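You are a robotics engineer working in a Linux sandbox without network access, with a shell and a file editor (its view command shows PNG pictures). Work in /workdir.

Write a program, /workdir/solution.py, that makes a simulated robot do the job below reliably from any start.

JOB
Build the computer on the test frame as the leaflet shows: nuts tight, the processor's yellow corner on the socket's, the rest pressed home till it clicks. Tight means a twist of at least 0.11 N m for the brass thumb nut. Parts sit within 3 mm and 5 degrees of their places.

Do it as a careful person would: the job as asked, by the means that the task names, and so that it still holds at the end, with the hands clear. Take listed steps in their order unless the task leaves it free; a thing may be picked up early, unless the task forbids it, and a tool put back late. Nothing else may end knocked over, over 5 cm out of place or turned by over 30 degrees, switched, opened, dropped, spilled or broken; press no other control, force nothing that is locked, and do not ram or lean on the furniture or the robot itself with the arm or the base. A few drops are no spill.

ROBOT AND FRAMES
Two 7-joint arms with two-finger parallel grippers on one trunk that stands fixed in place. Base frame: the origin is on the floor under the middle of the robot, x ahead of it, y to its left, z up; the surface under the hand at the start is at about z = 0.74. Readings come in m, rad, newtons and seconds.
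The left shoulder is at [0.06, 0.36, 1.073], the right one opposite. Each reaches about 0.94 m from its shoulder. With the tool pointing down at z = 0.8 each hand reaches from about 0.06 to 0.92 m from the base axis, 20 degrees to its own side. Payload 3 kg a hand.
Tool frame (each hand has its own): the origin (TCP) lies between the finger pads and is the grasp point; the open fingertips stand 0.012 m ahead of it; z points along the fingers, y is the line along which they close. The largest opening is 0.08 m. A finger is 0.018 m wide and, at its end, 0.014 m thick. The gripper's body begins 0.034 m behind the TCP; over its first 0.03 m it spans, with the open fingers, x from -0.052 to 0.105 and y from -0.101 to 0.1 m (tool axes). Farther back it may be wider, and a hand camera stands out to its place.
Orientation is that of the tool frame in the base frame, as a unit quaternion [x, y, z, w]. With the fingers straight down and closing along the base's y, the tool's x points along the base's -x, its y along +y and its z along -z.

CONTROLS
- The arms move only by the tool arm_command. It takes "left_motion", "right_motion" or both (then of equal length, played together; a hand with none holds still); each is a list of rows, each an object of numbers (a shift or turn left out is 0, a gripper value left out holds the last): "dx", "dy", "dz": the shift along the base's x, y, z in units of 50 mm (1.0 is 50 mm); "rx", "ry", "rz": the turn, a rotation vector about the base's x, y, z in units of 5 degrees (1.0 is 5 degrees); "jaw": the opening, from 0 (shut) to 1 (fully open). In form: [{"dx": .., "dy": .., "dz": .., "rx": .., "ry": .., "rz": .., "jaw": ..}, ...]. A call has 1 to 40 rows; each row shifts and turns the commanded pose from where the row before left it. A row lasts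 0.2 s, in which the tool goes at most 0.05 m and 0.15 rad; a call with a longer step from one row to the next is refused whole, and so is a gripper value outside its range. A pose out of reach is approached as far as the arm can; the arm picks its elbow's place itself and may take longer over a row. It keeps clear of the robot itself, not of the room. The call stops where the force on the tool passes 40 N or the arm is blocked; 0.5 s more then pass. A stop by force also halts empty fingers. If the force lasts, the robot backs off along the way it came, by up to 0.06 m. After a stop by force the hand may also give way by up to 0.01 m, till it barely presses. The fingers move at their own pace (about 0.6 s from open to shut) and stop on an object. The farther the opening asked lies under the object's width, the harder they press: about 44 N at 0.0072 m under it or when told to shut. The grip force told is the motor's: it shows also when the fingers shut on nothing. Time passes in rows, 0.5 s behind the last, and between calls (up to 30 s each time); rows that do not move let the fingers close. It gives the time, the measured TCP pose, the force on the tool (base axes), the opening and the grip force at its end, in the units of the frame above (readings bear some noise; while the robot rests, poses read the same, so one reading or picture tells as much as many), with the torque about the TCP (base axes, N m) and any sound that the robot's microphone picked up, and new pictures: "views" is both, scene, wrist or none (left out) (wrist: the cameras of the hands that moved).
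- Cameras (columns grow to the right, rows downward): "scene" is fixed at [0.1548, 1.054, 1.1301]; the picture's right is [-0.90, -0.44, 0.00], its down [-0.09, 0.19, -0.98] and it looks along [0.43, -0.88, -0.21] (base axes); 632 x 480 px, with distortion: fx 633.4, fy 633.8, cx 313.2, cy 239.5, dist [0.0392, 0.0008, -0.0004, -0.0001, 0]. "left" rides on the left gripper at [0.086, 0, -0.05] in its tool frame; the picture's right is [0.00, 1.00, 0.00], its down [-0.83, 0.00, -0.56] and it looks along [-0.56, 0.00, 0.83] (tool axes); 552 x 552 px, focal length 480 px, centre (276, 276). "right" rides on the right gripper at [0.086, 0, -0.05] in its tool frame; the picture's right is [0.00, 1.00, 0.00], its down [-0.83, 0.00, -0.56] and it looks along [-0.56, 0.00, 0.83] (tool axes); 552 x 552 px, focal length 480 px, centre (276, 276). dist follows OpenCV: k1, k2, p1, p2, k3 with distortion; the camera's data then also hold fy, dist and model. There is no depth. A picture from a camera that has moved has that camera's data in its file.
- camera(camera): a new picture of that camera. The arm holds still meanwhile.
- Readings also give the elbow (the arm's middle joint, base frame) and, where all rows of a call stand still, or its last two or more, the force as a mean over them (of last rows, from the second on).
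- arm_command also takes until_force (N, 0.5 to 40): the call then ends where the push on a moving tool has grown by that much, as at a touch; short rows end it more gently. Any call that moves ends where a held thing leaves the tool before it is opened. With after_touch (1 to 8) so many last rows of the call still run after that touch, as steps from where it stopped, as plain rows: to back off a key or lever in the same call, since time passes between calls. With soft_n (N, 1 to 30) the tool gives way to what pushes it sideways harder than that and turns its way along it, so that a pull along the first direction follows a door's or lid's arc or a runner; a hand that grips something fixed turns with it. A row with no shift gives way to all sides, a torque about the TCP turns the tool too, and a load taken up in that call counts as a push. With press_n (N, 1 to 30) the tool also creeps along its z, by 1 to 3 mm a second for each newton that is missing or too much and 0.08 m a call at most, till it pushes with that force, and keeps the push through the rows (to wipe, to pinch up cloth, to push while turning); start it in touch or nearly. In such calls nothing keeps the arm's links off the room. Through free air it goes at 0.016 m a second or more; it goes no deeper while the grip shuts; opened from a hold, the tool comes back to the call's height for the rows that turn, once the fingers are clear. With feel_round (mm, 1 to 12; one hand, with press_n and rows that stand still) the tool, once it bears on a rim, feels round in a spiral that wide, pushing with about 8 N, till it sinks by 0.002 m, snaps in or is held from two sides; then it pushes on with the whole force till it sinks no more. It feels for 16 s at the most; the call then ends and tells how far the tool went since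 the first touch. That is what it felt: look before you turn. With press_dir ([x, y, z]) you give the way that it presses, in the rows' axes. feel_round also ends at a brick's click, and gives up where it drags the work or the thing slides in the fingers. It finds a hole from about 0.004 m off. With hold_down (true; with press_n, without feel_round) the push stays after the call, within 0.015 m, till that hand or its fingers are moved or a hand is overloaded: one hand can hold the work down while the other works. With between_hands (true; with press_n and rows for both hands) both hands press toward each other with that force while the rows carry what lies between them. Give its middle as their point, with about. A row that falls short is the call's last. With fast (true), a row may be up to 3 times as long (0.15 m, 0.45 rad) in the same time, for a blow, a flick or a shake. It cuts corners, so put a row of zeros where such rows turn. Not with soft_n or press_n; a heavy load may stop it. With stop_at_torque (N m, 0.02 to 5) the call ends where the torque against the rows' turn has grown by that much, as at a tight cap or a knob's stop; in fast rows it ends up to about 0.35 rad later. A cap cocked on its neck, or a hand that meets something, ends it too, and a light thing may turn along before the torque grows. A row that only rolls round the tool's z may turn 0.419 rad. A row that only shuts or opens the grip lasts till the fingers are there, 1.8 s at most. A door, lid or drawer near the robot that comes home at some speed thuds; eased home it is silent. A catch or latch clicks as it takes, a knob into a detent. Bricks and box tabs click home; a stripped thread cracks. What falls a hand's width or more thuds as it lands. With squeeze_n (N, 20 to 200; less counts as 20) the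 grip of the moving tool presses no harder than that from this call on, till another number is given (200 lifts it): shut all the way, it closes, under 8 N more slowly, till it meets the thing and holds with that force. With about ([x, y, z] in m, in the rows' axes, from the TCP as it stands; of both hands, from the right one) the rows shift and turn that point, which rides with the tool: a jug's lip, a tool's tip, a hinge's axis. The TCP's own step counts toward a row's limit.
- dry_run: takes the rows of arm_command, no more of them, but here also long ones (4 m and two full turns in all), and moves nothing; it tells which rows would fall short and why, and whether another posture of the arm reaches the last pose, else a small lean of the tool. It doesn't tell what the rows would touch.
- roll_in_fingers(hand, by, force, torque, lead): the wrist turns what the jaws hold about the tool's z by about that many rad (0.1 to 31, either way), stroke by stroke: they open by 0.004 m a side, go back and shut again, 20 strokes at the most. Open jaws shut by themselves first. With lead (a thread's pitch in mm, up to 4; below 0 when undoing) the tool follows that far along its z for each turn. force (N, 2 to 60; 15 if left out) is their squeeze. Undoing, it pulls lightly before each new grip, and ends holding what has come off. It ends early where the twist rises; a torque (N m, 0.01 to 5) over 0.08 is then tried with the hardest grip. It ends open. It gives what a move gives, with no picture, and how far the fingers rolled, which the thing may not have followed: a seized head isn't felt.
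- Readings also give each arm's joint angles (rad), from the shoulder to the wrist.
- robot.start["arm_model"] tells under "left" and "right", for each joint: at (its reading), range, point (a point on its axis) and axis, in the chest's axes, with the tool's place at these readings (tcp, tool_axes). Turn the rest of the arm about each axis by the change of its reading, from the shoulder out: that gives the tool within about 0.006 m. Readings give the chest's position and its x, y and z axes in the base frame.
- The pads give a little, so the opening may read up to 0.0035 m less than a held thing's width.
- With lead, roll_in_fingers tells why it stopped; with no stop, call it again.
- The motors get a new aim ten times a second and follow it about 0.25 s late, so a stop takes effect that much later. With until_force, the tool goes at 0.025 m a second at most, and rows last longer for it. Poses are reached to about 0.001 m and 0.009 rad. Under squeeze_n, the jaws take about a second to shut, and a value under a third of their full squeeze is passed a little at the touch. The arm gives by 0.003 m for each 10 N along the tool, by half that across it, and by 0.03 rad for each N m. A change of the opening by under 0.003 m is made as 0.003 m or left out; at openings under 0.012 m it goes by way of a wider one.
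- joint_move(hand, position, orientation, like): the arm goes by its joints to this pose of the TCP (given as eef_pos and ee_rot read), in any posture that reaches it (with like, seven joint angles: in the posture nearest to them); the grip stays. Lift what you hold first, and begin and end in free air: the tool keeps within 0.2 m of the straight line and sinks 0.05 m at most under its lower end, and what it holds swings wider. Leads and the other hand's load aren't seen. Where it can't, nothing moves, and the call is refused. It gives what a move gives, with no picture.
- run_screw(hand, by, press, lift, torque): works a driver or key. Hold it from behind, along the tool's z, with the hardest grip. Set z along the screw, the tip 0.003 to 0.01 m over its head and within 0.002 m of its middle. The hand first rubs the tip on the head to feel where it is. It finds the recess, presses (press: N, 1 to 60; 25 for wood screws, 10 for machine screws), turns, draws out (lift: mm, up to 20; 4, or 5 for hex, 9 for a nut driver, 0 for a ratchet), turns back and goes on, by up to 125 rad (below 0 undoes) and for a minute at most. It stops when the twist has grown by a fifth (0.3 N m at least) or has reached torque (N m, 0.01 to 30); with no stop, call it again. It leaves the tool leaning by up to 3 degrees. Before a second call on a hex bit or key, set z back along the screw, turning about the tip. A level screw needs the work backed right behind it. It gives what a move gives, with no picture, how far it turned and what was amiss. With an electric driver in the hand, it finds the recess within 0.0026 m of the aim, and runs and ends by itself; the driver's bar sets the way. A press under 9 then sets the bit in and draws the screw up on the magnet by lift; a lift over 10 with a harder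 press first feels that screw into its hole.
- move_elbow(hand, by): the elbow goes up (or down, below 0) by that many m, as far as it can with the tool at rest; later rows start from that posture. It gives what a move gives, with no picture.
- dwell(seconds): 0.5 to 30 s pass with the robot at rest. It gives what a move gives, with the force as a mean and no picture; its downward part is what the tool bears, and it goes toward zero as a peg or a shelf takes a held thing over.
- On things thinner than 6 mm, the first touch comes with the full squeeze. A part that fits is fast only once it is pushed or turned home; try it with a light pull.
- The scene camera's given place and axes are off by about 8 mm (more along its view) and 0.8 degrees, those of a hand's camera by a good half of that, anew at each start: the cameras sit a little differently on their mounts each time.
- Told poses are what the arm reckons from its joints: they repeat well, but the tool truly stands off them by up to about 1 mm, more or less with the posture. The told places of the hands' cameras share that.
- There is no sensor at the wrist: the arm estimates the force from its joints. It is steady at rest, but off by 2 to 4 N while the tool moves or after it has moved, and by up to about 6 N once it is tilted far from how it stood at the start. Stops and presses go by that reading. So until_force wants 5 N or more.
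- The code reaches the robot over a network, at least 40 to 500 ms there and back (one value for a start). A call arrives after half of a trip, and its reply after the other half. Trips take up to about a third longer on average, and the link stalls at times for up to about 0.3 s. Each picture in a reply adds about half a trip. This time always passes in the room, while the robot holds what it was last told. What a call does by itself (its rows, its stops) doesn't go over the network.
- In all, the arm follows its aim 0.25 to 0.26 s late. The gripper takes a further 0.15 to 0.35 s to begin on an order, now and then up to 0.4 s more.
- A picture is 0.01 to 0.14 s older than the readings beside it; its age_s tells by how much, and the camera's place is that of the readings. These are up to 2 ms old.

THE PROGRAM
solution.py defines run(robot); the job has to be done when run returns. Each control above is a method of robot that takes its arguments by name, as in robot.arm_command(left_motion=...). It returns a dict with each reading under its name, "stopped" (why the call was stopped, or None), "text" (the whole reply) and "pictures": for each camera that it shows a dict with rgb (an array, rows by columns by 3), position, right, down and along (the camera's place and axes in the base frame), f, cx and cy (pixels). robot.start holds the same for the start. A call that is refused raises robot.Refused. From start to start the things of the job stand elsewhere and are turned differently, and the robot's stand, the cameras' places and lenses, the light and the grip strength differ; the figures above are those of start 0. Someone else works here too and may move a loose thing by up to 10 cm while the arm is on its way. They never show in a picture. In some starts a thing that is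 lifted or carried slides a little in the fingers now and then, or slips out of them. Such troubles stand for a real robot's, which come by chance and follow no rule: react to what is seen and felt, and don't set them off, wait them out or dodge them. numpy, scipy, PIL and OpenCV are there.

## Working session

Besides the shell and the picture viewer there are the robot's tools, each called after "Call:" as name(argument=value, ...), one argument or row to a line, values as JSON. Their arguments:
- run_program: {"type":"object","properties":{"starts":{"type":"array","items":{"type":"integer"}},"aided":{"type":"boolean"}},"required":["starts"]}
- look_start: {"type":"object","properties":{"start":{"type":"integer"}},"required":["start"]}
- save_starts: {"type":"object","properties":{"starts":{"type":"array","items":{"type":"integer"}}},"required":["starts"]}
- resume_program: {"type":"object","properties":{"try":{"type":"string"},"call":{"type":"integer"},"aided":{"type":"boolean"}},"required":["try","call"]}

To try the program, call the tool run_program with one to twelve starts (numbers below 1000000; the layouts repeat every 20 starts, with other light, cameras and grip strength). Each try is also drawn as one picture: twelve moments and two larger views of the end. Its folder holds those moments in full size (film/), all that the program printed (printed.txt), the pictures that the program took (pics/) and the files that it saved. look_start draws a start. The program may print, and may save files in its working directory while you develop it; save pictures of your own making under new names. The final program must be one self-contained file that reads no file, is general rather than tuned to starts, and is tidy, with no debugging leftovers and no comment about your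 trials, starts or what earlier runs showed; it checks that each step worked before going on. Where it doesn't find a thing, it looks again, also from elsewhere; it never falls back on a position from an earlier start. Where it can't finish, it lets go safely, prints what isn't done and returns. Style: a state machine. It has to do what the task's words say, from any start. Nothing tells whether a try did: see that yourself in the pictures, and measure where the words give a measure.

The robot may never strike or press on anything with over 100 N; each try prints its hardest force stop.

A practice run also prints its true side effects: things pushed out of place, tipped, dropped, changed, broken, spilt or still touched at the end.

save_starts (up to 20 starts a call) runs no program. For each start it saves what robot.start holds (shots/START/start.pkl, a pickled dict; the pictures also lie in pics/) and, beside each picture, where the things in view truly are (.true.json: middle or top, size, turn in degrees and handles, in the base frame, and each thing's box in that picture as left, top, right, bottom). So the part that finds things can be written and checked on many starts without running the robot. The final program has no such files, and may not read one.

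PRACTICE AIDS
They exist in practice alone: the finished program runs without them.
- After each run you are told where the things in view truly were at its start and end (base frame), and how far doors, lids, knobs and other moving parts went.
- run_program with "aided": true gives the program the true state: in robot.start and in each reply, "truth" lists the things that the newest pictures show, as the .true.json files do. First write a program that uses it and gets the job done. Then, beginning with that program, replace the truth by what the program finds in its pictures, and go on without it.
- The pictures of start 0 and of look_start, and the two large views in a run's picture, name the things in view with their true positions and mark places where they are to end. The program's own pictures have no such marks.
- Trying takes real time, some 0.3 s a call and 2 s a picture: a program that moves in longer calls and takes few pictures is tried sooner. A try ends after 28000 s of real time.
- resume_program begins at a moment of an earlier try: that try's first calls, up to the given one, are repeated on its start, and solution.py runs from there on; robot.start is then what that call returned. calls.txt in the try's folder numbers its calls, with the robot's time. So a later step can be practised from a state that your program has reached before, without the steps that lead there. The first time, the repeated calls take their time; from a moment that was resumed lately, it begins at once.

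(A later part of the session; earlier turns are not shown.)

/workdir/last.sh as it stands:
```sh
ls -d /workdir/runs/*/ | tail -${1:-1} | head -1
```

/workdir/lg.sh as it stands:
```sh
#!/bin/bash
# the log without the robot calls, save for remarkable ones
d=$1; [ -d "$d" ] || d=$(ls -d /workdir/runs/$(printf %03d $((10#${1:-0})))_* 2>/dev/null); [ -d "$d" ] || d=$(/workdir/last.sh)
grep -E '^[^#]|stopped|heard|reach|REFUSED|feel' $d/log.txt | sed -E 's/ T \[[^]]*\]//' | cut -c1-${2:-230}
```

Call:
run_program(
  starts=[34,27,35,30],
)

```text
start 34: the program ran to its end; ended at 1036 s after 510 calls; force stops 2, the hardest at 40 N; side effects: none; picture: runs/029_start34/film.png
truly, at the start (base frame, m): test frame middle [0.391, -0.12, 0.758], turned 172.0 degrees; mainboard middle [0.329, 0.149, 0.77], turned -137.0 degrees; processor middle [0.309, -0.404, 0.755], turned -89.0 degrees; brass thumb nut middle [0.487, 0.266, 0.752], turned -87.0 degrees; brass thumb nut middle [0.49, 0.212, 0.752], turned -87.0 degrees; brass thumb nut middle [0.493, 0.157, 0.752], turned -87.0 degrees; brass thumb nut middle [0.497, 0.102, 0.752], turned -87.0 degrees; processor heat sink middle [0.312, -0.479, 0.762], turned -89.0 degrees; processor fan middle [0.402, -0.478, 0.751], turned -89.0 degrees; copper chipset cooler middle [0.474, -0.306, 0.752], turned -89.0 degrees; yellow power module middle [0.395, -0.403, 0.761], turned -89.0 degrees; red memory module middle [0.343, -0.299, 0.761], turned -89.0 degrees; red memory module middle [0.344, -0.339, 0.761], turned -89.0 degrees; purple graphics card middle [0.504, -0.436, 0.78], turned -89.0 degrees; black mainboard tray middle [0.391, 0.191, 0.746], turned -87.0 degrees; computer leaflet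 middle [0.672, -0.1, 0.873], turned -91.0 degrees
truly, at the end (base frame, m): test frame middle [0.391, -0.12, 0.758], turned 172.0 degrees; mainboard middle [0.39, -0.119, 0.781], turned -98.0 degrees; brass thumb nut middle [0.487, 0.266, 0.752], turned -87.0 degrees; brass thumb nut middle [0.49, 0.212, 0.752], turned -87.0 degrees; brass thumb nut middle [0.493, 0.157, 0.752], turned -87.0 degrees; brass thumb nut middle [0.497, 0.102, 0.752], turned -87.0 degrees; processor heat sink middle [0.415, -0.102, 0.792], turned -98.0 degrees; processor fan middle [0.415, -0.102, 0.812], turned -98.0 degrees; copper chipset cooler middle [0.357, -0.094, 0.775], turned 81.0 degrees; yellow power module middle [0.379, -0.193, 0.784], turned -99.0 degrees; red memory module middle [0.352, -0.297, 0.766], turned -89.0 degrees; red memory module middle [0.344, -0.339, 0.761], turned -89.0 degrees; purple graphics card middle [0.504, -0.436, 0.78], turned -89.0 degrees; black mainboard tray middle [0.391, 0.191, 0.746], turned -87.0 degrees; beige component tray middle [0.4, -0.393, 0.749], turned -89.0 degrees
Not done: memory module, memory module, graphics card. Last trouble: the memory module does not go in.

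start 27: the program ran to its end; ended at 1279 s after 631 calls; force stops 1, the hardest at 40 N; side effects: none; picture: runs/029_start27/film.png
truly, at the start (base frame, m): test frame middle [0.468, -0.014, 0.758], turned -109.0 degrees; mainboard middle [0.417, 0.289, 0.77], turned -111.0 degrees; processor middle [0.354, -0.305, 0.755], turned -90.0 degrees; brass thumb nut middle [0.554, 0.363, 0.752], turned -89.0 degrees; brass thumb nut middle [0.555, 0.308, 0.752], turned -89.0 degrees; brass thumb nut middle [0.557, 0.253, 0.752], turned -89.0 degrees; brass thumb nut middle [0.558, 0.198, 0.752], turned -89.0 degrees; processor heat sink middle [0.355, -0.38, 0.762], turned -90.0 degrees; processor fan middle [0.445, -0.38, 0.751], turned -90.0 degrees; copper chipset cooler middle [0.52, -0.21, 0.752], turned -90.0 degrees; yellow power module middle [0.414, -0.275, 0.75], turned 81.0 degrees; red memory module middle [0.39, -0.2, 0.761], turned -90.0 degrees; red memory module middle [0.39, -0.24, 0.761], turned -90.0 degrees; purple graphics card middle [0.548, -0.34, 0.78], turned -90.0 degrees; beige component tray middle [0.445, -0.295, 0.749], turned -90.0 degrees; black mainboard tray middle [0.456, 0.291, 0.746], turned -89.0 degrees
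truly, at the end (base frame, m): test frame middle [0.468, -0.014, 0.758], turned -109.0 degrees; mainboard middle [0.467, -0.014, 0.781], turned -109.0 degrees; brass thumb nut middle [0.554, 0.363, 0.752], turned -89.0 degrees; brass thumb nut middle [0.555, 0.308, 0.752], turned -89.0 degrees; brass thumb nut middle [0.557, 0.253, 0.752], turned -89.0 degrees; processor heat sink middle [0.495, -0.002, 0.792], turned -109.0 degrees; processor fan middle [0.495, -0.002, 0.812], turned -109.0 degrees; copper chipset cooler middle [0.44, 0.017, 0.775], turned -109.0 degrees; yellow power module middle [0.443, -0.085, 0.784], turned 71.0 degrees; red memory module middle [0.469, -0.046, 0.783], turned -109.0 degrees; red memory module middle [0.462, -0.068, 0.787], turned -109.0 degrees; purple graphics card middle [0.548, -0.34, 0.78], turned -90.0 degrees; black mainboard tray middle [0.456, 0.291, 0.746], turned -89.0 degrees; beige component tray middle [0.445, -0.295, 0.749], turned -90.0 degrees
Not done: memory module, graphics card. Last trouble: the fingers did not get the memory module.

start 35: the program ran to its end; ended at 232 s after 96 calls; force stops 0; side effects: none; picture: runs/029_start35/film.png
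truly, at the start (base frame, m): test frame middle [0.456, -0.113, 0.758], turned -92.0 degrees; mainboard middle [0.412, 0.142, 0.77], turned -83.0 degrees; processor middle [0.352, -0.428, 0.755], turned -94.0 degrees; brass thumb nut middle [0.53, 0.247, 0.752], turned -83.0 degrees; brass thumb nut middle [0.537, 0.193, 0.752], turned -83.0 degrees; brass thumb nut middle [0.544, 0.138, 0.752], turned -83.0 degrees; brass thumb nut middle [0.55, 0.084, 0.752], turned -83.0 degrees; processor heat sink middle [0.347, -0.503, 0.762], turned -94.0 degrees; processor fan middle [0.437, -0.51, 0.751], turned -94.0 degrees; copper chipset cooler middle [0.525, -0.346, 0.752], turned -94.0 degrees; yellow power module middle [0.398, -0.408, 0.75], turned -75.0 degrees; red memory module middle [0.396, -0.326, 0.761], turned -94.0 degrees; red memory module middle [0.393, -0.366, 0.761], turned -94.0 degrees; purple graphics card middle [0.543, -0.478, 0.78], turned -94.0 degrees; black mainboard tray middle [0.44, 0.166, 0.746], turned -83.0 degrees; beige component tray middle [0.443, -0.425, 0.749], turned -94.0 degrees
truly, at the end (base frame, m): test frame middle [0.456, -0.113, 0.758], turned -92.0 degrees; mainboard middle [0.457, -0.112, 0.781], turned -92.0 degrees; processor middle [0.352, -0.428, 0.755], turned -94.0 degrees; brass thumb nut middle [0.53, 0.247, 0.752], turned -83.0 degrees; brass thumb nut middle [0.537, 0.193, 0.752], turned -83.0 degrees; brass thumb nut middle [0.544, 0.138, 0.752], turned -83.0 degrees; brass thumb nut middle [0.55, 0.084, 0.752], turned -83.0 degrees; processor heat sink middle [0.347, -0.503, 0.762], turned -94.0 degrees; processor fan middle [0.437, -0.51, 0.751], turned -94.0 degrees; copper chipset cooler middle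 [0.525, -0.346, 0.752], turned -94.0 degrees; yellow power module middle [0.398, -0.408, 0.75], turned -75.0 degrees; red memory module middle [0.396, -0.326, 0.761], turned -94.0 degrees; red memory module middle [0.393, -0.366, 0.761], turned -94.0 degrees; purple graphics card middle [0.543, -0.478, 0.78], turned -94.0 degrees; beige component tray middle [0.443, -0.425, 0.749], turned -94.0 degrees; black mainboard tray middle [0.44, 0.166, 0.746], turned -83.0 degrees
Not done: processor, chipset cooler, heat sink, fan, power module, memory module, memory module, graphics card. Last trouble: no hand can get at the processor.

start 30: the program ran to its end; ended at 1209 s after 501 calls; force stops 0; side effects: none; picture: runs/029_start30/film.png
truly, at the start (base frame, m): test frame middle [0.429, -0.025, 0.758], turned -86.0 degrees; mainboard middle [0.409, 0.281, 0.77], turned -81.0 degrees; processor middle [0.355, -0.324, 0.755], turned -88.0 degrees; brass thumb nut middle [0.523, 0.391, 0.752], turned -81.0 degrees; brass thumb nut middle [0.532, 0.337, 0.752], turned -81.0 degrees; brass thumb nut middle [0.541, 0.282, 0.752], turned -81.0 degrees; brass thumb nut middle [0.549, 0.228, 0.752], turned -81.0 degrees; processor heat sink middle [0.359, -0.399, 0.762], turned -88.0 degrees; processor fan middle [0.449, -0.397, 0.751], turned -88.0 degrees; copper chipset cooler middle [0.518, -0.224, 0.752], turned -88.0 degrees; red memory module middle [0.388, -0.218, 0.761], turned -88.0 degrees; red memory module middle [0.389, -0.258, 0.761], turned -88.0 degrees; purple graphics card middle [0.55, -0.354, 0.78], turned -88.0 degrees; black mainboard tray middle [0.436, 0.306, 0.746], turned -81.0 degrees; computer leaflet middle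 [0.723, 0.019, 0.873], turned -86.0 degrees; beige component tray middle [0.446, -0.312, 0.749], turned -88.0 degrees
truly, at the end (base frame, m): test frame middle [0.429, -0.025, 0.758], turned -86.0 degrees; mainboard middle [0.43, -0.024, 0.781], turned -86.0 degrees; brass thumb nut middle [0.523, 0.391, 0.752], turned -81.0 degrees; brass thumb nut middle [0.532, 0.337, 0.752], turned -81.0 degrees; brass thumb nut middle [0.541, 0.282, 0.752], turned -81.0 degrees; brass thumb nut middle [0.549, 0.228, 0.752], turned -81.0 degrees; processor heat sink middle [0.45, -0.002, 0.792], turned -86.0 degrees; processor fan middle [0.45, -0.002, 0.812], turned -86.0 degrees; copper chipset cooler middle [0.392, -0.007, 0.775], turned -86.0 degrees; yellow power module middle [0.435, -0.099, 0.784], turned -86.0 degrees; red memory module middle [0.443, -0.053, 0.787], turned -86.0 degrees; red memory module middle [0.442, -0.073, 0.776], turned -86.0 degrees; purple graphics card middle [0.55, -0.354, 0.78], turned -88.0 degrees; black mainboard tray middle [0.436, 0.306, 0.746], turned -81.0 degrees; beige component tray middle [0.446, -0.312, 0.749], turned -88.0 degrees
Not done: memory module, memory module, graphics card. Last trouble: there is no place to lay the memory module down.
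```

```bash
cd /workdir; ./lg.sh runs/029_start34 200 | grep -v "settled\|follow\|detect" | awk '/== find:memory/{f=1} f' | head -120
```

```text
== find:memory module try 0 real 663 call 383
    elbow [0.1161, -0.4088, 1.391] [-1.976, 0.209, 2.119, 2.442, -0.063, 1.396, 0.241]
#385 t=742 r move by=0.3 | 396.3 -300.9 970.0 ypr -0.3 34.0 -0.1 F [-1.1, 0.6, 1.7] w 79.7/0 right hand out of reach, approached as far as the arm can: row 1
== pick:memory module try 0 real 669 call 386
    plan 2.43 left hold 0.00 -30.00 36.00 / -90.00 0.00 0.00 open 17.6 yaw -179 INSERT
    elbow [0.05, -0.435, 1.391] [-2.779, 0.269, 2.21, 2.635, -0.339, 0.7, -0.283]
#388 t=748 r move by=0.3 | 419.8 -572.5 939.3 ypr -0.2 0.1 -0.0 F [-0.2, -0.3, -1.5] w 79.7/0 right hand out of reach, approached as far as the arm can: row 1
    elbow [0.1051, -0.4668, 1.378] [-1.845, 0.162, 1.056, 2.34, -0.213, 0.733, -0.63]
#390 t=752 r move by=0.3 | 419.9 -720.7 939.7 ypr -0.2 0.1 -0.0 F [-0.8, -1.6, -1.0] w 79.7/0 right hand out of reach, approached as far as the arm can: row 1
    examine memory module 1v 0.54 @ 343.34 -298.54 745.56 / -89.06 0.55 0.27 d 0.81 -0.32 7.06 / 0.00 -0.01 -0.17 1.7s
    examine memory module 2v 0.48/0.43 @ 344.56 -298.33 750.26 / -88.94 0.56 0.33 d 1.21 0.21 4.70 / 0.02 -0.06 0.12 0.1s
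    grip 0.02 -0.11 -0.50 / -0.04 0.23 -0.09 seen -0.77 -0.11 2.29 / -0.04 1.42 -0.09 0.51
== insert:memory module try 0 real 695 call 399
    sight_base base 1v 0.52 @ 389.30 -120.53 765.81 / -98.75 0.27 0.09 d -0.68 0.12 0.57 / -0.04 0.00 0.06 0.5s
    insert base 2v 0.53/0.51 @ 389.42 -120.52 765.86 / -98.69 0.06 -0.01 d 0.11 0.01 0.06 / 0.06 -0.00 0.06 0.2s
    on seat memory module 0.39 -0.08 11.99 / -0.09 0.11 0.25 0.67
    on seat memory module -0.21 2.37 7.90 / 0.49 -1.07 -0.13 0.67
!! TROUBLE insert the memory module does not go in
== recover:memory module try 1 real 746 call 415
== insert:memory module try 1 real 748 call 416
    watch_load memory module 1v 0.54 @ 398.99 -153.70 815.97 / -99.79 0.42 6.05 d 4.10 -0.77 2.66 / -0.88 -5.26 -0.01 0.1s
    sight_base base 1v 0.53 @ 389.25 -120.38 765.70 / -98.53 0.05 0.03 d -0.17 0.14 -0.17 / 0.05 -0.04 0.16 0.5s
    insert base 2v 0.51/0.47 @ 389.18 -120.28 765.77 / -98.48 0.04 -0.02 d -0.06 0.10 0.07 / 0.04 0.01 0.05 0.1s
    on seat memory module -0.01 -0.39 11.12 / -0.97 0.36 -0.37 0.67
    on seat memory module 1.60 -6.70 10.72 / 0.52 0.43 -0.36 0.67
!! TROUBLE insert the memory module does not go in
== recover:memory module try 2 real 801 call 432
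== insert:memory module try 2 real 803 call 433
    sight_base base 1v 0.53 @ 389.95 -120.69 765.95 / -98.36 0.17 -0.03 d 0.77 -0.42 0.18 / 0.17 0.01 0.12 0.3s
    watch_load memory module 1v 0.46 @ 399.36 -153.09 783.35 / -98.08 -0.01 3.87 d 1.76 -0.25 1.09 / -0.34 -2.46 -0.10 0.0s
    insert base 2v 0.55/0.53 @ 389.92 -120.74 765.97 / -98.39 0.15 -0.02 d -0.03 -0.04 0.02 / 0.16 -0.00 -0.03 0.1s
    on seat memory module -0.18 0.27 11.63 / 0.65 -0.05 0.15 0.67
    on seat memory module 2.84 5.63 7.84 / 0.58 0.86 -0.02 0.67
!! TROUBLE insert the memory module does not go in
== recover:memory module try 3 real 856 call 449
== set_aside:memory module try 3 real 858 call 450
    on seat memory module 151.31 -27.84 -11.11 / 9.83 0.40 4.30 0.67
== find:memory module try 4 real 870 call 459
    elbow [0.1021, -0.2889, 1.3891] [-0.997, -0.229, 1.119, 2.424, 0.23, 1.426, -0.054]
#463 t=917 r move by=0.3 | 399.9 -298.5 970.1 ypr -0.2 33.7 -0.3 F [-0.9, -1.2, 1.0] w 79.7/0 right hand out of reach, approached as far as the arm can: row 1
== pick:memory module try 4 real 879 call 464
    plan 2.84 left hold 0.00 -30.00 36.00 / -90.00 0.00 0.00 open 17.6 yaw -179 INSERT
    elbow [0.106, -0.3372, 1.396] [-1.182, -0.215, 0.668, 2.644, 0.22, 0.675, -0.696]
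#466 t=923 r move by=0.3 | 419.2 -572.9 940.3 ypr -0.0 -0.2 0.2 F [0.0, -0.9, -1.3] w 79.7/0 right hand out of reach, approached as far as the arm can: row 1
    examine memory module 1v 0.61 @ 346.39 -298.85 751.82 / -89.03 0.37 4.32 d 2.76 -0.47 -4.05 / 0.02 -0.02 -0.24 0.6s
    examine memory module 2v 0.59/0.56 @ 346.52 -298.65 751.85 / -88.95 0.48 4.37 d 0.12 0.20 0.03 / 0.11 -0.05 0.08 0.0s
    grip -0.05 0.08 0.24 / 0.05 -0.10 -0.06 seen -1.33 0.08 3.94 / 0.05 1.96 -0.06 0.43
== insert:memory module try 4 real 898 call 476
    sight_base base 1v 0.53 @ 390.22 -121.27 765.85 / -98.57 0.04 0.03 d 0.31 -0.53 -0.12 / 0.03 -0.03 -0.18 0.3s
    insert base 2v 0.54/0.51 @ 390.06 -121.28 765.59 / -98.52 0.01 -0.01 d -0.16 -0.01 -0.27 / 0.01 0.01 0.05 0.1s
    on seat memory module -0.03 0.29 12.51 / 0.16 -0.10 0.19 0.59
    on seat memory module -2.43 -0.71 6.56 / 0.27 -0.84 1.05 0.59
!! TROUBLE insert the memory module does not go in
== recover:memory module try 5 real 939 call 484
== insert:memory module try 5 real 941 call 485
    watch_load memory module 1v 0.37 @ 399.51 -152.65 816.53 / -98.77 0.54 8.85 d 5.21 -0.75 4.89 / -1.24 -7.35 -0.03 0.0s
    sight_base base 1v 0.54 @ 389.25 -119.21 765.77 / -98.51 0.06 0.02 d -0.82 2.06 0.18 / 0.05 -0.03 0.01 0.4s
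    watch_load memory module 1v 0.32 @ 397.02 -150.94 782.36 / -98.77 0.71 2.05 d 1.62 -0.18 1.01 / -0.18 -0.80 0.06 0.1s
    watch_load memory module 1v 0.45 @ 388.10 -149.56 782.27 / -98.58 0.75 3.63 d -7.30 1.20 0.93 / -0.38 -2.36 0.23 2.5s
    insert base 2v 0.52/0.50 @ 389.13 -119.19 766.00 / -98.46 0.05 -0.01 d -0.12 0.02 0.23 / 0.05 0.01 0.05 0.1s
    on seat memory module -0.28 -2.11 11.09 / -0.04 0.96 -0.51 0.59
    on seat memory module -1.99 -5.35 7.55 / 0.19 -1.59 -0.91 0.59
!! TROUBLE insert the memory module does not go in
== recover:memory module try 6 real 1003 call 501
== set_aside:memory module try 6 real 1007 call 502
    on seat memory module 152.48 -27.43 -12.14 / 9.54 1.08 3.74 0.59
== finish:memory module try 7 real 1020 call 509
END real 1024
```

```bash
cd /workdir && ./lg.sh runs/029_start34 200 | grep -v "settled\|follow\|detect" | awk '/== find:memory/{exit} 1' | cut -c1-170
```

```text
BEGIN 19:57:55
== survey:mainboard try 0 real 0 call 0
== choose:mainboard try 0 real 49 call 17
== find:mainboard try 0 real 49 call 17
== pick:mainboard try 0 real 54 call 19
    plan 0.38 left hold -73.30 0.00 29.00 / 90.00 0.00 0.00 open 36.0 yaw -46 INSERT
    calibrated True 7 0.65 328.63 149.13 755.29 / -136.58 0.09 -0.11 mount -1.23 -0.26 -4.34 / 0.04 -0.02 0.31
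== find:mainboard try 0 real 126 call 39
== pick:mainboard try 0 real 130 call 41
    plan 0.38 left hold -73.30 0.00 29.00 / 90.00 0.00 0.00 open 36.0 yaw -47 INSERT
    measure_frame test frame 2v 0.50/0.50 @ 391.04 -119.69 740.02 / -98.46 0.50 0.08 d 9.08 -2.89 0.02 / -0.03 -0.08 0.49 0.9s
    examine mainboard 1v 0.59 @ 328.67 149.31 755.50 / -136.63 0.23 -0.36 d -0.07 -0.40 0.21 / 0.06 0.03 -0.05 2.2s
    examine mainboard 2v 0.52/0.40 @ 328.57 149.26 755.48 / -136.61 0.09 -0.35 d -0.10 -0.05 -0.03 / -0.10 0.09 0.02 0.2s
    grip -0.05 0.03 -0.40 / 0.06 0.00 0.12 seen -0.09 0.03 -0.26 / 0.06 -0.20 0.12 0.35
== insert:mainboard try 0 real 155 call 56
    sight_base test frame 1v 0.62 @ 390.07 -120.02 739.49 / -98.60 -0.01 -0.00 d -0.97 -0.34 -0.52 / -0.01 0.00 -0.14 0.1s
    on seat mainboard 0.37 -0.27 1.16 / -0.03 -0.06 -0.00 0.52
== inspect:mainboard try 0 real 178 call 73
    examine mainboard 1v 0.53 @ 390.90 -119.60 766.92 / -98.41 0.12 -0.10 d 0.18 0.41 0.14 / 0.19 0.08 0.09 1.9s
    examine mainboard 2v 0.50/0.48 @ 391.15 -119.66 766.25 / -98.35 0.22 -0.08 d 0.26 -0.05 -0.67 / 0.10 -0.04 0.06 0.3s
    on seat mainboard -0.05 0.11 0.64 / 0.12 0.22 -0.08 0.5
== choose:mainboard try 0 real 187 call 78
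== find:processor try 0 real 187 call 78
== pick:processor try 0 real 193 call 82
    plan 1.80 right hold 0.00 0.00 12.40 / 180.00 0.00 0.00 open 49.4 yaw 90 INSERT
    calibrated True 7 0.57 391.30 -119.50 765.82 / -98.52 0.11 -0.04 mount 2.89 4.10 -2.69 / -0.57 -0.54 -0.56
== find:processor try 0 real 236 call 100
== pick:processor try 0 real 248 call 103
    plan 2.36 right hold 0.00 0.00 12.40 / 180.00 0.00 0.00 open 49.4 yaw 91 INSERT
    examine processor 1v 0.57 @ 309.05 -404.26 752.77 / -88.85 -0.01 -0.15 d -0.61 -0.00 -0.03 / 0.00 0.01 -0.11 0.7s
    examine processor 2v 0.58/0.56 @ 309.18 -404.16 752.85 / -88.86 0.09 -0.17 d 0.13 0.10 0.08 / 0.10 0.02 -0.01 0.1s
    grip 0.07 0.07 -0.45 / 0.14 -0.01 -0.17 seen 0.21 0.07 -0.94 / 0.14 -0.20 -0.17 0.46
== insert:processor try 0 real 265 call 112
    elbow [0.1429, -0.2391, 1.365] [-1.841, -0.234, 2.531, 2.585, 0.367, 0.386, -1.059]
#114 t=288 r move by=0.3 | 416.4 -103.1 830.7 ypr 81.4 0.0 0.2 F [-0.1, -0.4, -1.0] w 36.3/35 right hand out of reach, approached as far as the arm can: row 1
    sight_base base 1v 0.50 @ 391.11 -119.43 765.87 / -98.46 0.18 -0.02 d -0.19 0.07 0.05 / 0.07 -0.03 0.06 0.7s
    elbow [0.163, -0.2329, 1.3558] [-2.058, -0.281, 2.749, 2.578, 0.347, 0.321, -1.047]
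#117 t=292 r move by=0.3 | 415.7 -102.9 808.5 ypr 81.4 -0.1 0.1 F [0.9, -1.4, -1.5] w 36.3/35 right hand out of reach, approached as far as the arm can: row 1
    insert base 2v 0.48/0.48 @ 390.99 -119.53 765.87 / -98.49 0.08 -0.05 d -0.12 -0.10 -0.00 / 0.08 0.04 -0.03 0.2s
#122 t=299 r arm_ motion=12 ress_n=5 ss_dir=[0, 0, -1] | 416.2 -103.1 781.5 ypr 81.4 0.0 0.2 F [0.2, -1.0, -0.8] w 36.3/35 stopped in row 6 (right hand): the force on the
    on seat processor 0.10 0.43 0.53 / 0.06 0.00 -0.02 0.58
== inspect:processor try 0 real 283 call 124
    elbow [0.1559, -0.2508, 1.366] [-2.126, -0.211, 2.845, 2.485, 0.14, 0.459, -0.819]
#127 t=307 r move by=0.3 | 422.3 -54.2 849.9 ypr 81.4 0.0 0.2 F [0.1, -0.7, -1.2] w 80.0/0 right hand out of reach, approached as far as the arm can: row 1
    examine processor 1v 0.71 @ 416.19 -103.72 769.22 / -98.77 0.02 0.00 d 0.07 -0.56 -0.33 / 0.01 -0.03 -0.35 0.8s
    elbow [0.1498, -0.251, 1.3671] [-1.988, -0.206, 2.662, 2.592, 0.262, 0.379, -0.983]
#130 t=312 r move by=0.3 | 415.6 -102.3 832.9 ypr 81.4 0.0 0.2 F [-0.7, -1.3, -0.4] w 80.0/0 right hand out of reach, approached as far as the arm can: row 1
    examine processor 2v 0.69/0.68 @ 416.13 -103.73 769.51 / -98.84 0.03 -0.01 d -0.06 -0.01 0.29 / 0.02 0.01 -0.07 0.1s
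    inspect base 2v 0.49/0.48 @ 391.18 -120.03 765.83 / -98.63 0.01 -0.06 d 0.18 -0.51 -0.03 / 0.02 0.06 -0.14 0.4s
    on seat processor 0.13 0.23 0.53 / -0.21 0.03 -0.01 0.69
== choose:processor try 0 real 293 call 131
== find:chipset cooler try 0 real 293 call 131
    elbow [0.2048, -0.2991, 1.3591] [-2.416, -0.279, 2.471, 2.012, 0.183, 1.511, -0.045]
#134 t=320 r move by=0.3 | 518.0 -306.4 970.1 ypr -0.0 33.8 -0.1 F [0.2, -1.3, 0.1] w 80.0/0 right hand out of reach, approached as far as the arm can: row 1
== pick:chipset cooler try 0 real 299 call 135
    plan 1.42 left hold 0.00 0.00 19.00 / 0.00 0.00 0.00 open 34.0 yaw -89 INSERT
    elbow [0.0252, -0.45, 1.3851] [-2.688, 0.38, 2.224, 2.709, -0.461, 0.721, -0.073]
#137 t=327 r move by=0.3 | 420.5 -515.4 940.4 ypr 0.0 -0.2 0.0 F [-0.1, -0.7, -0.5] w 80.0/0 right hand out of reach, approached as far as the arm can: row 1
    elbow [0.1529, -0.503, 1.3509] [-1.199, 0.307, 0.426, 2.054, -0.169, 0.81, -0.674]
#139 t=331 r move by=0.3 | 475.9 -777.6 939.5 ypr 0.0 -0.3 0.0 F [-0.1, 0.5, -0.9] w 80.0/0 right hand out of reach, approached as far as the arm can: row 1
!! TROUBLE pick there is no free way for the left hand
== recover:chipset cooler try 1 real 309 call 139
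== find:chipset cooler try 1 real 309 call 139
    elbow [0.2099, -0.3728, 1.363] [-0.326, 0.237, 0.443, 2.023, -0.028, 1.492, 0.147]
#142 t=342 r move by=0.3 | 516.1 -306.2 970.3 ypr 0.1 33.8 -0.2 F [0.8, -0.7, -0.1] w 80.0/0 right hand out of reach, approached as far as the arm can: row 1
== pick:chipset cooler try 1 real 317 call 143
    plan 1.52 right hold 0.00 0.00 19.00 / 0.00 0.00 0.00 open 34.0 yaw -89 INSERT
    examine chipset cooler 1v 0.68 @ 473.84 -306.32 744.55 / -89.05 0.02 -0.01 d -0.02 0.46 0.55 / -0.02 0.00 -0.08 0.6s
    examine chipset cooler 2v 0.56/0.45 @ 473.77 -306.46 744.24 / -89.06 0.01 -0.01 d -0.07 -0.14 -0.31 / -0.02 0.00 -0.01 0.1s
    grip 0.04 -0.01 -0.44 / 0.01 0.09 -0.07 seen -0.12 -0.01 -0.30 / 0.01 0.13 -0.07 0.5
== insert:chipset cooler try 1 real 331 call 152
    elbow [0.1599, -0.3069, 1.3791] [0.03, 0.115, 0.648, 2.723, -0.211, 0.333, -0.539]
#154 t=370 r move by=0.3 | 359.8 -95.1 836.5 ypr 81.0 -0.1 -0.1 F [-0.9, -0.6, -1.0] w 21.1/35 right hand out of reach, approached as far as the arm can: row 1
    sight_base base 1v 0.47 @ 391.26 -120.06 765.88 / -98.68 0.03 -0.02 d 0.09 -0.02 0.04 / 0.03 0.01 -0.05 0.8s
    insert base 2v 0.45/0.42 @ 391.22 -120.07 765.83 / -98.68 0.06 -0.03 d -0.04 -0.02 -0.04 / 0.06 0.02 0.00 0.2s
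    on seat chipset cooler -0.20 0.46 0.50 / 179.83 0.00 -0.08 0.56
== inspect:chipset cooler try 1 real 357 call 170
    elbow [0.1711, -0.3, 1.3741] [0.07, 0.166, 0.686, 2.597, -0.255, 0.428, -0.433]
#173 t=397 r move by=0.3 | 366.9 -45.0 851.3 ypr 81.0 -0.1 -0.1 F [-1.1, -1.0, -0.2] w 79.7/0 right hand out of reach, approached as far as the arm can: row 1
    examine chipset cooler 1v 0.67 @ 358.72 -94.89 769.44 / 80.80 0.02 -0.08 d -0.41 -0.15 1.01 / -0.02 0.01 -0.35 0.5s
    elbow [0.1558, -0.3079, 1.381] [-0.003, 0.103, 0.688, 2.724, -0.194, 0.342, -0.55]
#176 t=401 r move by=0.3 | 359.1 -94.4 840.0 ypr 81.0 -0.1 -0.1 F [-0.5, -0.9, 0.7] w 79.7/0 right hand out of reach, approached as far as the arm can: row 1
    examine chipset cooler 2v 0.62/0.59 @ 358.73 -95.06 769.64 / 80.80 0.05 -0.07 d 0.01 -0.17 0.20 / -0.02 0.01 0.00 0.1s
    inspect base 2v 0.49/0.46 @ 391.34 -119.86 765.71 / -98.65 0.01 0.06 d 0.12 0.22 -0.12 / -0.00 -0.06 0.04 0.3s
    on seat chipset cooler 0.38 0.03 1.83 / 179.45 0.05 -0.07 0.62
== push:chipset cooler try 1 real 365 call 177
    elbow [0.1791, -0.308, 1.373] [0.037, 0.175, 0.613, 2.712, -0.342, 0.302, -0.452]
#179 t=406 r move by=0.3 | 359.2 -95.3 822.4 ypr 81.6 -0.1 -0.1 F [0.2, 0.1, 1.2] w 0.0/27 right hand out of reach, approached as far as the arm can: row 1
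#188 t=416 r arm_ motion=2 views=none | 359.2 -94.9 795.4 ypr 81.6 0.1 -0.1 F [-1.6, -2.0, 5.5] w 9.9/0 heard: snap stopped in row 2 (right hand): the force on the tool p
== inspect:chipset cooler try 1 real 379 call 189
    elbow [0.171, -0.3011, 1.3742] [0.049, 0.166, 0.709, 2.599, -0.265, 0.428, -0.431]
#192 t=421 r move by=0.3 | 365.2 -44.8 851.3 ypr 81.6 0.1 -0.1 F [-1.0, -2.1, -1.3] w 80.0/0 right hand out of reach, approached as far as the arm can: row 1
    examine chipset cooler 1v 0.66 @ 358.38 -95.17 768.27 / 81.21 0.06 -0.07 d -0.34 -0.11 0.67 / -0.01 -0.00 0.41 0.5s
    elbow [0.1559, -0.3089, 1.381] [-0.028, 0.101, 0.71, 2.726, -0.202, 0.342, -0.553]
#195 t=426 r move by=0.3 | 358.4 -95.3 839.9 ypr 81.6 0.1 -0.1 F [-0.1, -0.4, -1.0] w 80.0/0 right hand out of reach, approached as far as the arm can: row 1
    examine chipset cooler 2v 0.62/0.58 @ 358.46 -95.37 768.39 / 81.23 0.07 -0.07 d 0.08 -0.21 0.12 / -0.01 0.01 0.02 0.1s
    inspect base 2v 0.48/0.43 @ 391.29 -120.06 765.68 / -98.59 0.01 0.05 d -0.06 -0.20 -0.03 / 0.00 -0.05 0.06 0.3s
    on seat chipset cooler 0.49 -0.14 0.61 / 179.82 0.07 -0.07 0.62
== choose:chipset cooler try 1 real 388 call 196
== find:heat sink try 0 real 388 call 196
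== pick:heat sink try 0 real 393 call 199
    plan 0.89 right hold 0.00 0.00 26.00 / 180.00 0.00 0.00 open 66.6 yaw 91 INSERT
    examine heat sink 1v 0.80 @ 311.57 -479.11 744.51 / -89.11 -0.02 0.02 d 0.14 0.29 0.51 / -0.01 -0.01 -0.07 1.1s
    examine heat sink 2v 0.66/0.56 @ 311.69 -479.19 744.49 / -89.11 0.04 0.01 d 0.12 -0.08 -0.02 / 0.06 0.01 -0.00 0.1s
    grip 0.10 0.10 -0.19 / -0.13 0.28 -0.03 seen 0.30 0.10 -0.16 / -0.13 0.17 -0.03 0.46
== insert:heat sink try 0 real 412 call 208
    elbow [0.112, -0.2281, 1.367] [-1.436, -0.257, 2.142, 2.585, 0.508, 0.457, -1.157]
#210 t=461 r move by=0.3 | 417.2 -103.2 850.4 ypr 81.1 -0.5 -0.3 F [-1.0, -0.6, -2.7] w 53.6/35 right hand out of reach, approached as far as the arm can: row 1
    sight_base base 1v 0.62 @ 391.25 -119.58 765.93 / -98.76 -0.03 0.04 d -0.04 0.48 0.25 / -0.03 -0.03 -0.17 0.6s
    elbow [0.132, -0.22, 1.3589] [-1.686, -0.286, 2.402, 2.576, 0.527, 0.391, -1.171]
#213 t=466 r move by=0.3 | 416.8 -103.1 826.7 ypr 81.1 -0.3 -0.3 F [-0.3, -0.5, -2.3] w 53.6/35 right hand out of reach, approached as far as the arm can: row 1
    insert base 2v 0.58/0.54 @ 391.17 -119.61 766.00 / -98.76 -0.02 0.05 d -0.08 -0.03 0.07 / -0.03 -0.05 0.00 0.2s
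    on seat heat sink 0.12 0.33 1.19 / -0.13 0.06 0.17 0.66
== inspect:heat sink try 0 real 444 call 227
    elbow [0.1199, -0.255, 1.376] [-1.522, -0.164, 2.238, 2.489, 0.253, 0.565, -0.906]
#230 t=489 r move by=0.3 | 423.3 -59.1 887.6 ypr 81.1 -0.1 0.2 F [-0.5, -1.4, -1.2] w 79.7/0 right hand out of reach, approached as far as the arm can: row 1
    examine heat sink 1v 0.72 @ 416.27 -104.04 776.19 / -98.87 0.04 0.16 d 0.00 -0.67 0.30 / -0.02 0.02 0.02 1.3s
    elbow [0.122, -0.2491, 1.3739] [-1.536, -0.192, 2.217, 2.592, 0.363, 0.459, -1.052]
#233 t=494 r move by=0.3 | 415.8 -103.1 856.6 ypr 81.1 -0.1 0.2 F [-0.7, -1.2, -0.2] w 79.7/0 right hand out of reach, approached as far as the arm can: row 1
    examine heat sink 2v 0.63/0.56 @ 416.21 -104.02 776.18 / -98.86 -0.01 0.12 d -0.05 0.01 -0.01 / -0.04 0.05 0.01 0.1s
    inspect base 2v 0.61/0.59 @ 391.48 -120.20 766.03 / -98.71 -0.03 0.03 d 0.31 -0.58 0.03 / -0.03 -0.02 0.05 0.3s
    on seat heat sink 0.27 -0.00 1.45 / -0.15 -0.01 0.12 0.63
== push:heat sink try 0 real 453 call 234
    elbow [0.1491, -0.264, 1.372] [-2.044, -0.168, 2.698, 2.599, 0.188, 0.4, -0.939]
#236 t=499 r move by=0.3 | 416.6 -104.3 842.2 ypr 81.6 0.0 0.2 F [0.1, -0.5, -1.9] w 0.0/28 right hand out of reach, approached as far as the arm can: row 1
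#245 t=509 r arm_ motion=2 views=none | 416.2 -103.4 816.3 ypr 81.6 -0.2 0.0 F [-1.8, -4.7, 19.2] w 0.0/27 heard: snap
== inspect:heat sink try 0 real 466 call 246
    elbow [0.1229, -0.2578, 1.3769] [-1.588, -0.154, 2.304, 2.491, 0.22, 0.56, -0.89]
#249 t=515 r move by=0.3 | 422.7 -59.3 886.5 ypr 81.6 0.0 0.2 F [-1.5, -1.9, -0.9] w 79.7/0 right hand out of reach, approached as far as the arm can: row 1
    examine heat sink 1v 0.72 @ 415.86 -103.66 774.77 / -98.74 -0.03 0.11 d -0.35 0.36 0.17 / -0.02 0.01 0.12 1.3s
    elbow [0.13, -0.257, 1.3749] [-1.665, -0.168, 2.337, 2.595, 0.288, 0.447, -1.007]
#252 t=520 r move by=0.3 | 416.0 -103.5 855.2 ypr 81.6 0.0 0.2 F [0.0, -0.1, -1.1] w 79.7/0 right hand out of reach, approached as far as the arm can: row 1
    examine heat sink 2v 0.63/0.56 @ 415.88 -103.69 774.70 / -98.73 -0.01 0.07 d 0.02 -0.03 -0.07 / 0.02 0.04 0.02 0.1s
    inspect base 2v 0.60/0.60 @ 391.16 -120.15 765.95 / -98.70 -0.01 -0.00 d -0.32 0.05 -0.07 / -0.01 0.00 0.01 0.3s
    on seat heat sink -0.01 -0.05 0.04 / -0.02 -0.01 0.07 0.63
== choose:heat sink try 0 real 475 call 253
== find:fan try 0 real 475 call 253
    elbow [0.1639, -0.3462, 1.382] [-2.185, -0.134, 1.934, 2.251, -0.031, 1.414, -0.278]
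#256 t=529 r move by=0.3 | 443.6 -477.1 970.2 ypr 0.4 34.0 0.3 F [-0.5, 0.6, 0.2] w 79.7/0 right hand out of reach, approached as far as the arm can: row 1
== pick:fan try 0 real 482 call 257
    plan 1.27 right hold 0.00 0.00 20.00 / 90.00 0.00 0.00 open 62.0 yaw 1 INSERT
    elbow [0.1498, -0.4318, 1.3789] [-1.286, 0.143, 0.925, 2.709, -0.305, 0.358, -0.099]
#259 t=536 r move by=0.3 | 447.0 -476.7 841.5 ypr 1.0 -0.3 0.3 F [0.1, -0.6, -1.4] w 61.7/0 right hand out of reach, approached as far as the arm can: row 1
    examine fan 1v 0.71 @ 401.54 -477.36 744.04 / -89.17 0.10 0.23 d -0.29 0.59 0.04 / -0.00 0.03 -0.23 1.5s
    elbow [0.154, -0.4491, 1.3728] [-1.203, 0.18, 0.735, 2.81, -0.525, 0.223, 0.017]
#262 t=541 r move by=0.3 | 401.7 -477.9 808.9 ypr 1.0 -0.3 0.3 F [-0.1, -1.3, -1.1] w 61.7/0 right hand out of reach, approached as far as the arm can: row 1
    examine fan 2v 0.74/0.71 @ 401.54 -477.51 743.84 / -89.16 0.09 0.20 d 0.01 -0.15 -0.20 / -0.01 0.03 0.01 0.1s
    grip -0.37 0.12 0.56 / 0.05 0.03 0.10 seen -0.22 0.12 0.58 / 0.05 0.30 0.10 0.66
== insert:fan try 0 real 499 call 268
    elbow [0.1029, -0.252, 1.3782] [-1.216, -0.19, 1.897, 2.599, 0.393, 0.506, 0.485]
#270 t=556 r move by=0.3 | 415.1 -104.2 874.0 ypr -8.3 0.0 0.5 F [0.3, -0.6, -0.9] w 49.0/35 right hand out of reach, approached as far as the arm can: row 1
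    sight_base base 1v 0.58 @ 391.12 -120.07 765.93 / -98.66 0.00 -0.04 d -0.04 0.08 -0.03 / 0.01 0.04 0.05 0.6s
    elbow [0.121, -0.2401, 1.371] [-1.531, -0.216, 2.224, 2.594, 0.419, 0.443, 0.469]
#273 t=560 r move by=0.3 | 415.3 -103.3 850.5 ypr -8.3 -0.1 0.4 F [-0.1, -1.7, -1.8] w 49.0/35 right hand out of reach, approached as far as the arm can: row 1
    insert base 2v 0.54/0.49 @ 391.21 -120.02 765.84 / -98.62 -0.00 -0.01 d 0.09 0.06 -0.08 / 0.00 0.01 0.03 0.2s
    on seat fan -0.08 0.45 1.10 / 0.26 0.30 0.06 0.74
== inspect:fan try 0 real 525 call 287
    elbow [0.1201, -0.2612, 1.3791] [-1.405, -0.173, 1.986, 2.475, 0.271, 0.62, 0.508]
#290 t=583 r move by=0.3 | 462.1 -109.8 903.1 ypr -8.3 0.1 -0.4 F [-1.6, -0.4, -1.3] w 80.0/0 right hand out of reach, approached as far as the arm can: row 1
    examine fan 1v 0.65 @ 415.80 -103.34 805.24 / -99.13 0.29 0.02 d -0.62 0.19 -0.10 / -0.01 0.04 -0.77 1.2s
    elbow [0.1101, -0.2579, 1.3789] [-1.29, -0.168, 1.962, 2.592, 0.316, 0.511, 0.545]
#293 t=588 r move by=0.3 | 416.4 -103.5 874.2 ypr -8.3 0.1 -0.4 F [-1.2, -0.9, -0.8] w 80.0/0 right hand out of reach, approached as far as the arm can: row 1
    examine fan 2v 0.63/0.63 @ 415.93 -103.39 805.18 / -99.02 0.20 0.12 d 0.13 -0.06 -0.06 / -0.11 -0.08 0.11 0.1s
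    inspect base 2v 0.59/0.55 @ 391.21 -120.14 765.83 / -98.63 0.05 -0.01 d -0.01 -0.13 -0.01 / 0.06 0.00 -0.01 0.2s
    on seat fan -0.27 -0.07 0.95 / -0.39 0.20 0.12 0.63
== push:fan try 0 real 533 call 294
    elbow [0.1291, -0.2599, 1.376] [-1.665, -0.159, 2.334, 2.597, 0.257, 0.454, 0.595]
#296 t=594 r move by=0.3 | 415.9 -103.9 857.2 ypr -8.8 0.1 -0.4 F [-1.1, -0.7, -1.9] w 0.0/28 right hand out of reach, approached as far as the arm can: row 1
#305 t=603 r arm_ motion=2 views=none | 415.9 -103.2 831.5 ypr -8.6 0.1 -0.1 F [-6.9, -6.0, 22.7] w 0.0/27 heard: snap
== inspect:fan try 0 real 544 call 306
    elbow [0.1317, -0.279, 1.381] [-1.632, -0.117, 2.206, 2.48, 0.162, 0.602, 0.597]
#309 t=609 r move by=0.3 | 461.5 -109.5 902.1 ypr -8.8 0.1 -0.4 F [-1.4, -0.6, -0.9] w 79.7/0 right hand out of reach, approached as far as the arm can: row 1
    examine fan 1v 0.69 @ 415.86 -103.40 804.11 / -98.72 0.18 0.09 d -0.07 -0.00 -0.39 / -0.01 0.03 0.30 1.3s
    elbow [0.1239, -0.2769, 1.3821] [-1.525, -0.105, 2.178, 2.601, 0.176, 0.492, 0.653]
#312 t=614 r move by=0.3 | 415.7 -103.7 874.0 ypr -8.8 0.1 -0.4 F [-0.4, -0.5, 0.5] w 79.7/0 right hand out of reach, approached as far as the arm can: row 1
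    examine fan 2v 0.66/0.63 @ 416.00 -103.38 804.20 / -98.66 0.13 0.18 d 0.14 0.02 0.09 / -0.07 -0.08 0.06 0.1s
    inspect base 2v 0.57/0.56 @ 391.39 -120.18 765.67 / -98.65 -0.01 0.01 d 0.19 -0.04 -0.16 / -0.01 -0.01 -0.02 0.3s
    on seat fan -0.31 -0.20 0.14 / -0.02 0.13 0.18 0.66
== choose:fan try 0 real 553 call 313
== find:power module try 0 real 553 call 313
    elbow [0.14, -0.3989, 1.387] [-1.63, 0.106, 1.559, 2.307, -0.134, 1.429, 0.021]
#316 t=621 r move by=0.3 | 438.4 -401.8 970.3 ypr -0.1 33.9 -0.3 F [-0.5, -0.8, 0.2] w 79.7/0 right hand out of reach, approached as far as the arm can: row 1
== pick:power module try 0 real 559 call 317
    plan 0.48 right hold 0.00 0.00 33.00 / 90.00 0.00 0.00 open 23.4 yaw 1 INSERT
    elbow [0.15, -0.3929, 1.385] [-1.189, 0.072, 1.037, 2.775, -0.166, 0.335, -0.005]
#319 t=629 r move by=0.3 | 441.7 -401.7 842.5 ypr 0.6 -0.1 0.3 F [0.2, -0.8, -1.0] w 23.2/0 right hand out of reach, approached as far as the arm can: row 1
    examine power module 1v 0.68 @ 392.56 -402.17 748.56 / -89.24 0.50 0.04 d -1.60 0.63 4.56 / -0.00 0.01 0.04 0.3s
    elbow [0.145, -0.3881, 1.387] [-1.278, 0.045, 1.098, 2.909, -0.168, 0.215, -0.026]
#322 t=634 r move by=0.3 | 394.5 -403.4 822.0 ypr 0.6 -0.0 0.3 F [0.2, -1.5, 0.0] w 23.2/0 right hand out of reach, approached as far as the arm can: row 1
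    examine power module 2v 0.49/0.41 @ 393.07 -402.15 748.30 / -89.18 0.56 0.01 d 0.51 0.02 -0.26 / 0.06 0.03 0.06 0.1s
    grip 0.32 -0.04 0.20 / -0.01 -0.00 -0.12 seen 0.44 -0.04 0.48 / -0.01 -0.28 -0.12 0.31
== insert:power module try 0 real 574 call 332
    elbow [0.088, -0.267, 1.3852] [-0.853, -0.195, 1.456, 2.822, 0.511, 0.393, 0.274]
#334 t=651 r move by=0.3 | 381.0 -194.1 849.6 ypr -8.7 0.1 -0.4 F [-0.6, -0.6, -0.8] w 11.2/35 right hand out of reach, approached as far as the arm can: row 1
    sight_base base 1v 0.55 @ 391.97 -119.55 765.56 / -98.63 0.02 0.01 d 0.57 0.63 -0.11 / 0.02 -0.01 0.01 0.5s
    elbow [0.1391, -0.3069, 1.3849] [-2.046, -0.049, 2.548, 2.838, 0.101, 0.271, 0.559]
#337 t=656 r move by=0.3 | 381.4 -193.7 828.9 ypr -8.7 0.2 -0.1 F [-0.6, -1.0, -1.1] w 11.2/35 right hand out of reach, approached as far as the arm can: row 1
    watch_load power module 1v 0.27 @ 381.38 -193.66 784.38 / -98.75 -0.39 1.04 d 0.61 -0.04 -3.34 / -0.30 -0.94 -0.14 0.0s
    insert base 2v 0.52/0.51 @ 391.96 -119.74 765.50 / -98.66 0.02 0.01 d -0.01 -0.18 -0.05 / 0.02 -0.01 -0.03 0.2s
    on seat power module 0.09 -1.90 8.36 / -0.08 -0.12 -0.17 0.49
#350 t=681 r arm_ motion=3 ress_n=8 ss_dir=[0, 0, -1] _round=2 | 376.1 -194.5 804.0 ypr -9.0 -1.6 1.3 F [0.1, -1.2, 0.9] w 11.2/36 the right tool went since the first tou
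    on seat power module 0.46 -3.08 1.49 / -0.30 1.13 2.60 0.49
== inspect:power module try 0 real 621 call 352
    elbow [0.1339, -0.3367, 1.3902] [-1.768, 0.03, 2.166, 2.74, -0.065, 0.417, 0.613]
#355 t=689 r move by=0.3 | 424.0 -201.5 866.1 ypr -8.8 -0.1 0.0 F [-1.8, -0.7, -0.3] w 79.7/0 right hand out of reach, approached as far as the arm can: row 1
    examine power module 1v 0.65 @ 376.04 -193.51 771.93 / -98.94 1.30 2.60 d -1.50 0.36 4.44 / 0.17 -0.03 0.02 0.4s
    elbow [0.132, -0.339, 1.3911] [-1.696, 0.045, 2.147, 2.859, -0.134, 0.309, 0.735]
#358 t=693 r move by=0.3 | 376.4 -194.2 843.1 ypr -8.8 -0.1 -0.1 F [-1.3, -1.3, -0.3] w 79.7/0 right hand out of reach, approached as far as the arm can: row 1
    examine power module 2v 0.51/0.46 @ 377.53 -193.68 768.67 / -98.98 1.42 2.60 d 1.49 -0.17 -3.26 / 0.12 -0.01 -0.03 0.1s
    inspect base 2v 0.54/0.52 @ 390.63 -119.92 765.18 / -98.63 0.04 0.03 d -1.33 -0.19 -0.32 / 0.04 -0.03 0.03 0.2s
!! TROUBLE inspect the power module sits askew
== recover:power module try 1 real 628 call 359
    elbow [0.1362, -0.3029, 1.385] [-1.632, -0.072, 2.068, 2.039, 0.295, 1.625, 0.354]
#362 t=700 r move by=0.3 | 433.0 -119.8 1055.4 ypr -0.3 34.0 -0.1 F [-0.7, 0.0, 0.2] w 79.7/0 right hand out of reach, approached as far as the arm can: row 1
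== inspect:power module try 1 real 634 call 363
    elbow [0.1348, -0.324, 1.3888] [-1.538, -0.005, 1.963, 2.724, 0.012, 0.415, 0.417]
#365 t=706 r move by=0.3 | 426.4 -195.0 864.0 ypr -0.2 -0.1 0.0 F [-0.1, -0.7, -0.1] w 79.7/0 right hand out of reach, approached as far as the arm can: row 1
    examine power module 1v 0.57 @ 378.05 -194.63 771.90 / -99.29 0.30 0.04 d -1.04 0.36 6.60 / 0.01 0.01 -0.55 0.3s
    elbow [0.1358, -0.3369, 1.39] [-1.459, 0.04, 1.902, 2.857, -0.14, 0.295, 0.579]
#368 t=710 r move by=0.3 | 378.4 -195.2 840.8 ypr -0.2 -0.3 0.0 F [-0.2, -0.8, -1.1] w 79.7/0 right hand out of reach, approached as far as the arm can: row 1
    examine power module 2v 0.40/0.27 @ 378.20 -194.59 767.39 / -99.03 0.35 0.03 d 0.15 0.04 -4.50 / 0.05 0.01 0.25 0.1s
    inspect base 2v 0.63/0.63 @ 390.88 -119.96 765.35 / -98.77 0.27 0.03 d 0.40 0.90 0.16 / -0.02 0.03 -0.04 0.3s
!! TROUBLE inspect the power module sits askew
== recover:power module try 2 real 642 call 369
    elbow [0.13, -0.2859, 1.3839] [-1.426, -0.129, 1.843, 2.033, 0.335, 1.642, 0.312]
#372 t=718 r move by=0.3 | 433.1 -119.0 1055.5 ypr -0.2 34.0 -0.2 F [-0.7, -0.3, -0.5] w 79.7/0 right hand out of reach, approached as far as the arm can: row 1
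== inspect:power module try 2 real 648 call 373
    elbow [0.1471, -0.354, 1.3882] [-1.182, 0.086, 1.564, 2.723, -0.209, 0.426, 0.578]
#375 t=724 r move by=0.3 | 425.7 -194.6 864.7 ypr -0.3 -0.1 0.0 F [-0.1, -0.6, -0.4] w 79.7/0 right hand out of reach, approached as far as the arm can: row 1
    examine power module 1v 0.50 @ 378.12 -194.39 772.00 / -99.27 0.27 0.13 d -0.72 0.62 6.49 / 0.01 0.02 -0.50 0.3s
    elbow [0.1418, -0.3501, 1.3889] [-1.309, 0.077, 1.721, 2.85, -0.251, 0.309, 0.658]
#378 t=728 r move by=0.3 | 378.8 -195.5 841.3 ypr -0.3 -0.2 0.1 F [-0.5, -0.2, -0.6] w 79.7/0 right hand out of reach, approached as far as the arm can: row 1
    examine power module 2v 0.37/0.22 @ 378.41 -194.51 767.12 / -99.13 0.33 0.14 d 0.29 -0.12 -4.89 / 0.06 -0.01 0.14 0.1s
    inspect base 2v 0.64/0.63 @ 390.96 -119.84 765.24 / -98.83 0.25 0.11 d 0.68 1.05 -0.11 / -0.00 0.04 -0.05 0.3s
!! TROUBLE inspect the power module sits too high
== recover:power module try 3 real 657 call 379
    elbow [0.1239, -0.274, 1.3821] [-1.349, -0.175, 1.749, 2.033, 0.368, 1.653, 0.279]
#382 t=736 r move by=0.3 | 432.8 -119.5 1054.9 ypr -0.3 34.0 -0.1 F [-0.4, 0.0, -0.3] w 79.7/0 right hand out of reach, approached as far as the arm can: row 1
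== choose:power module try 3 real 663 call 383
```

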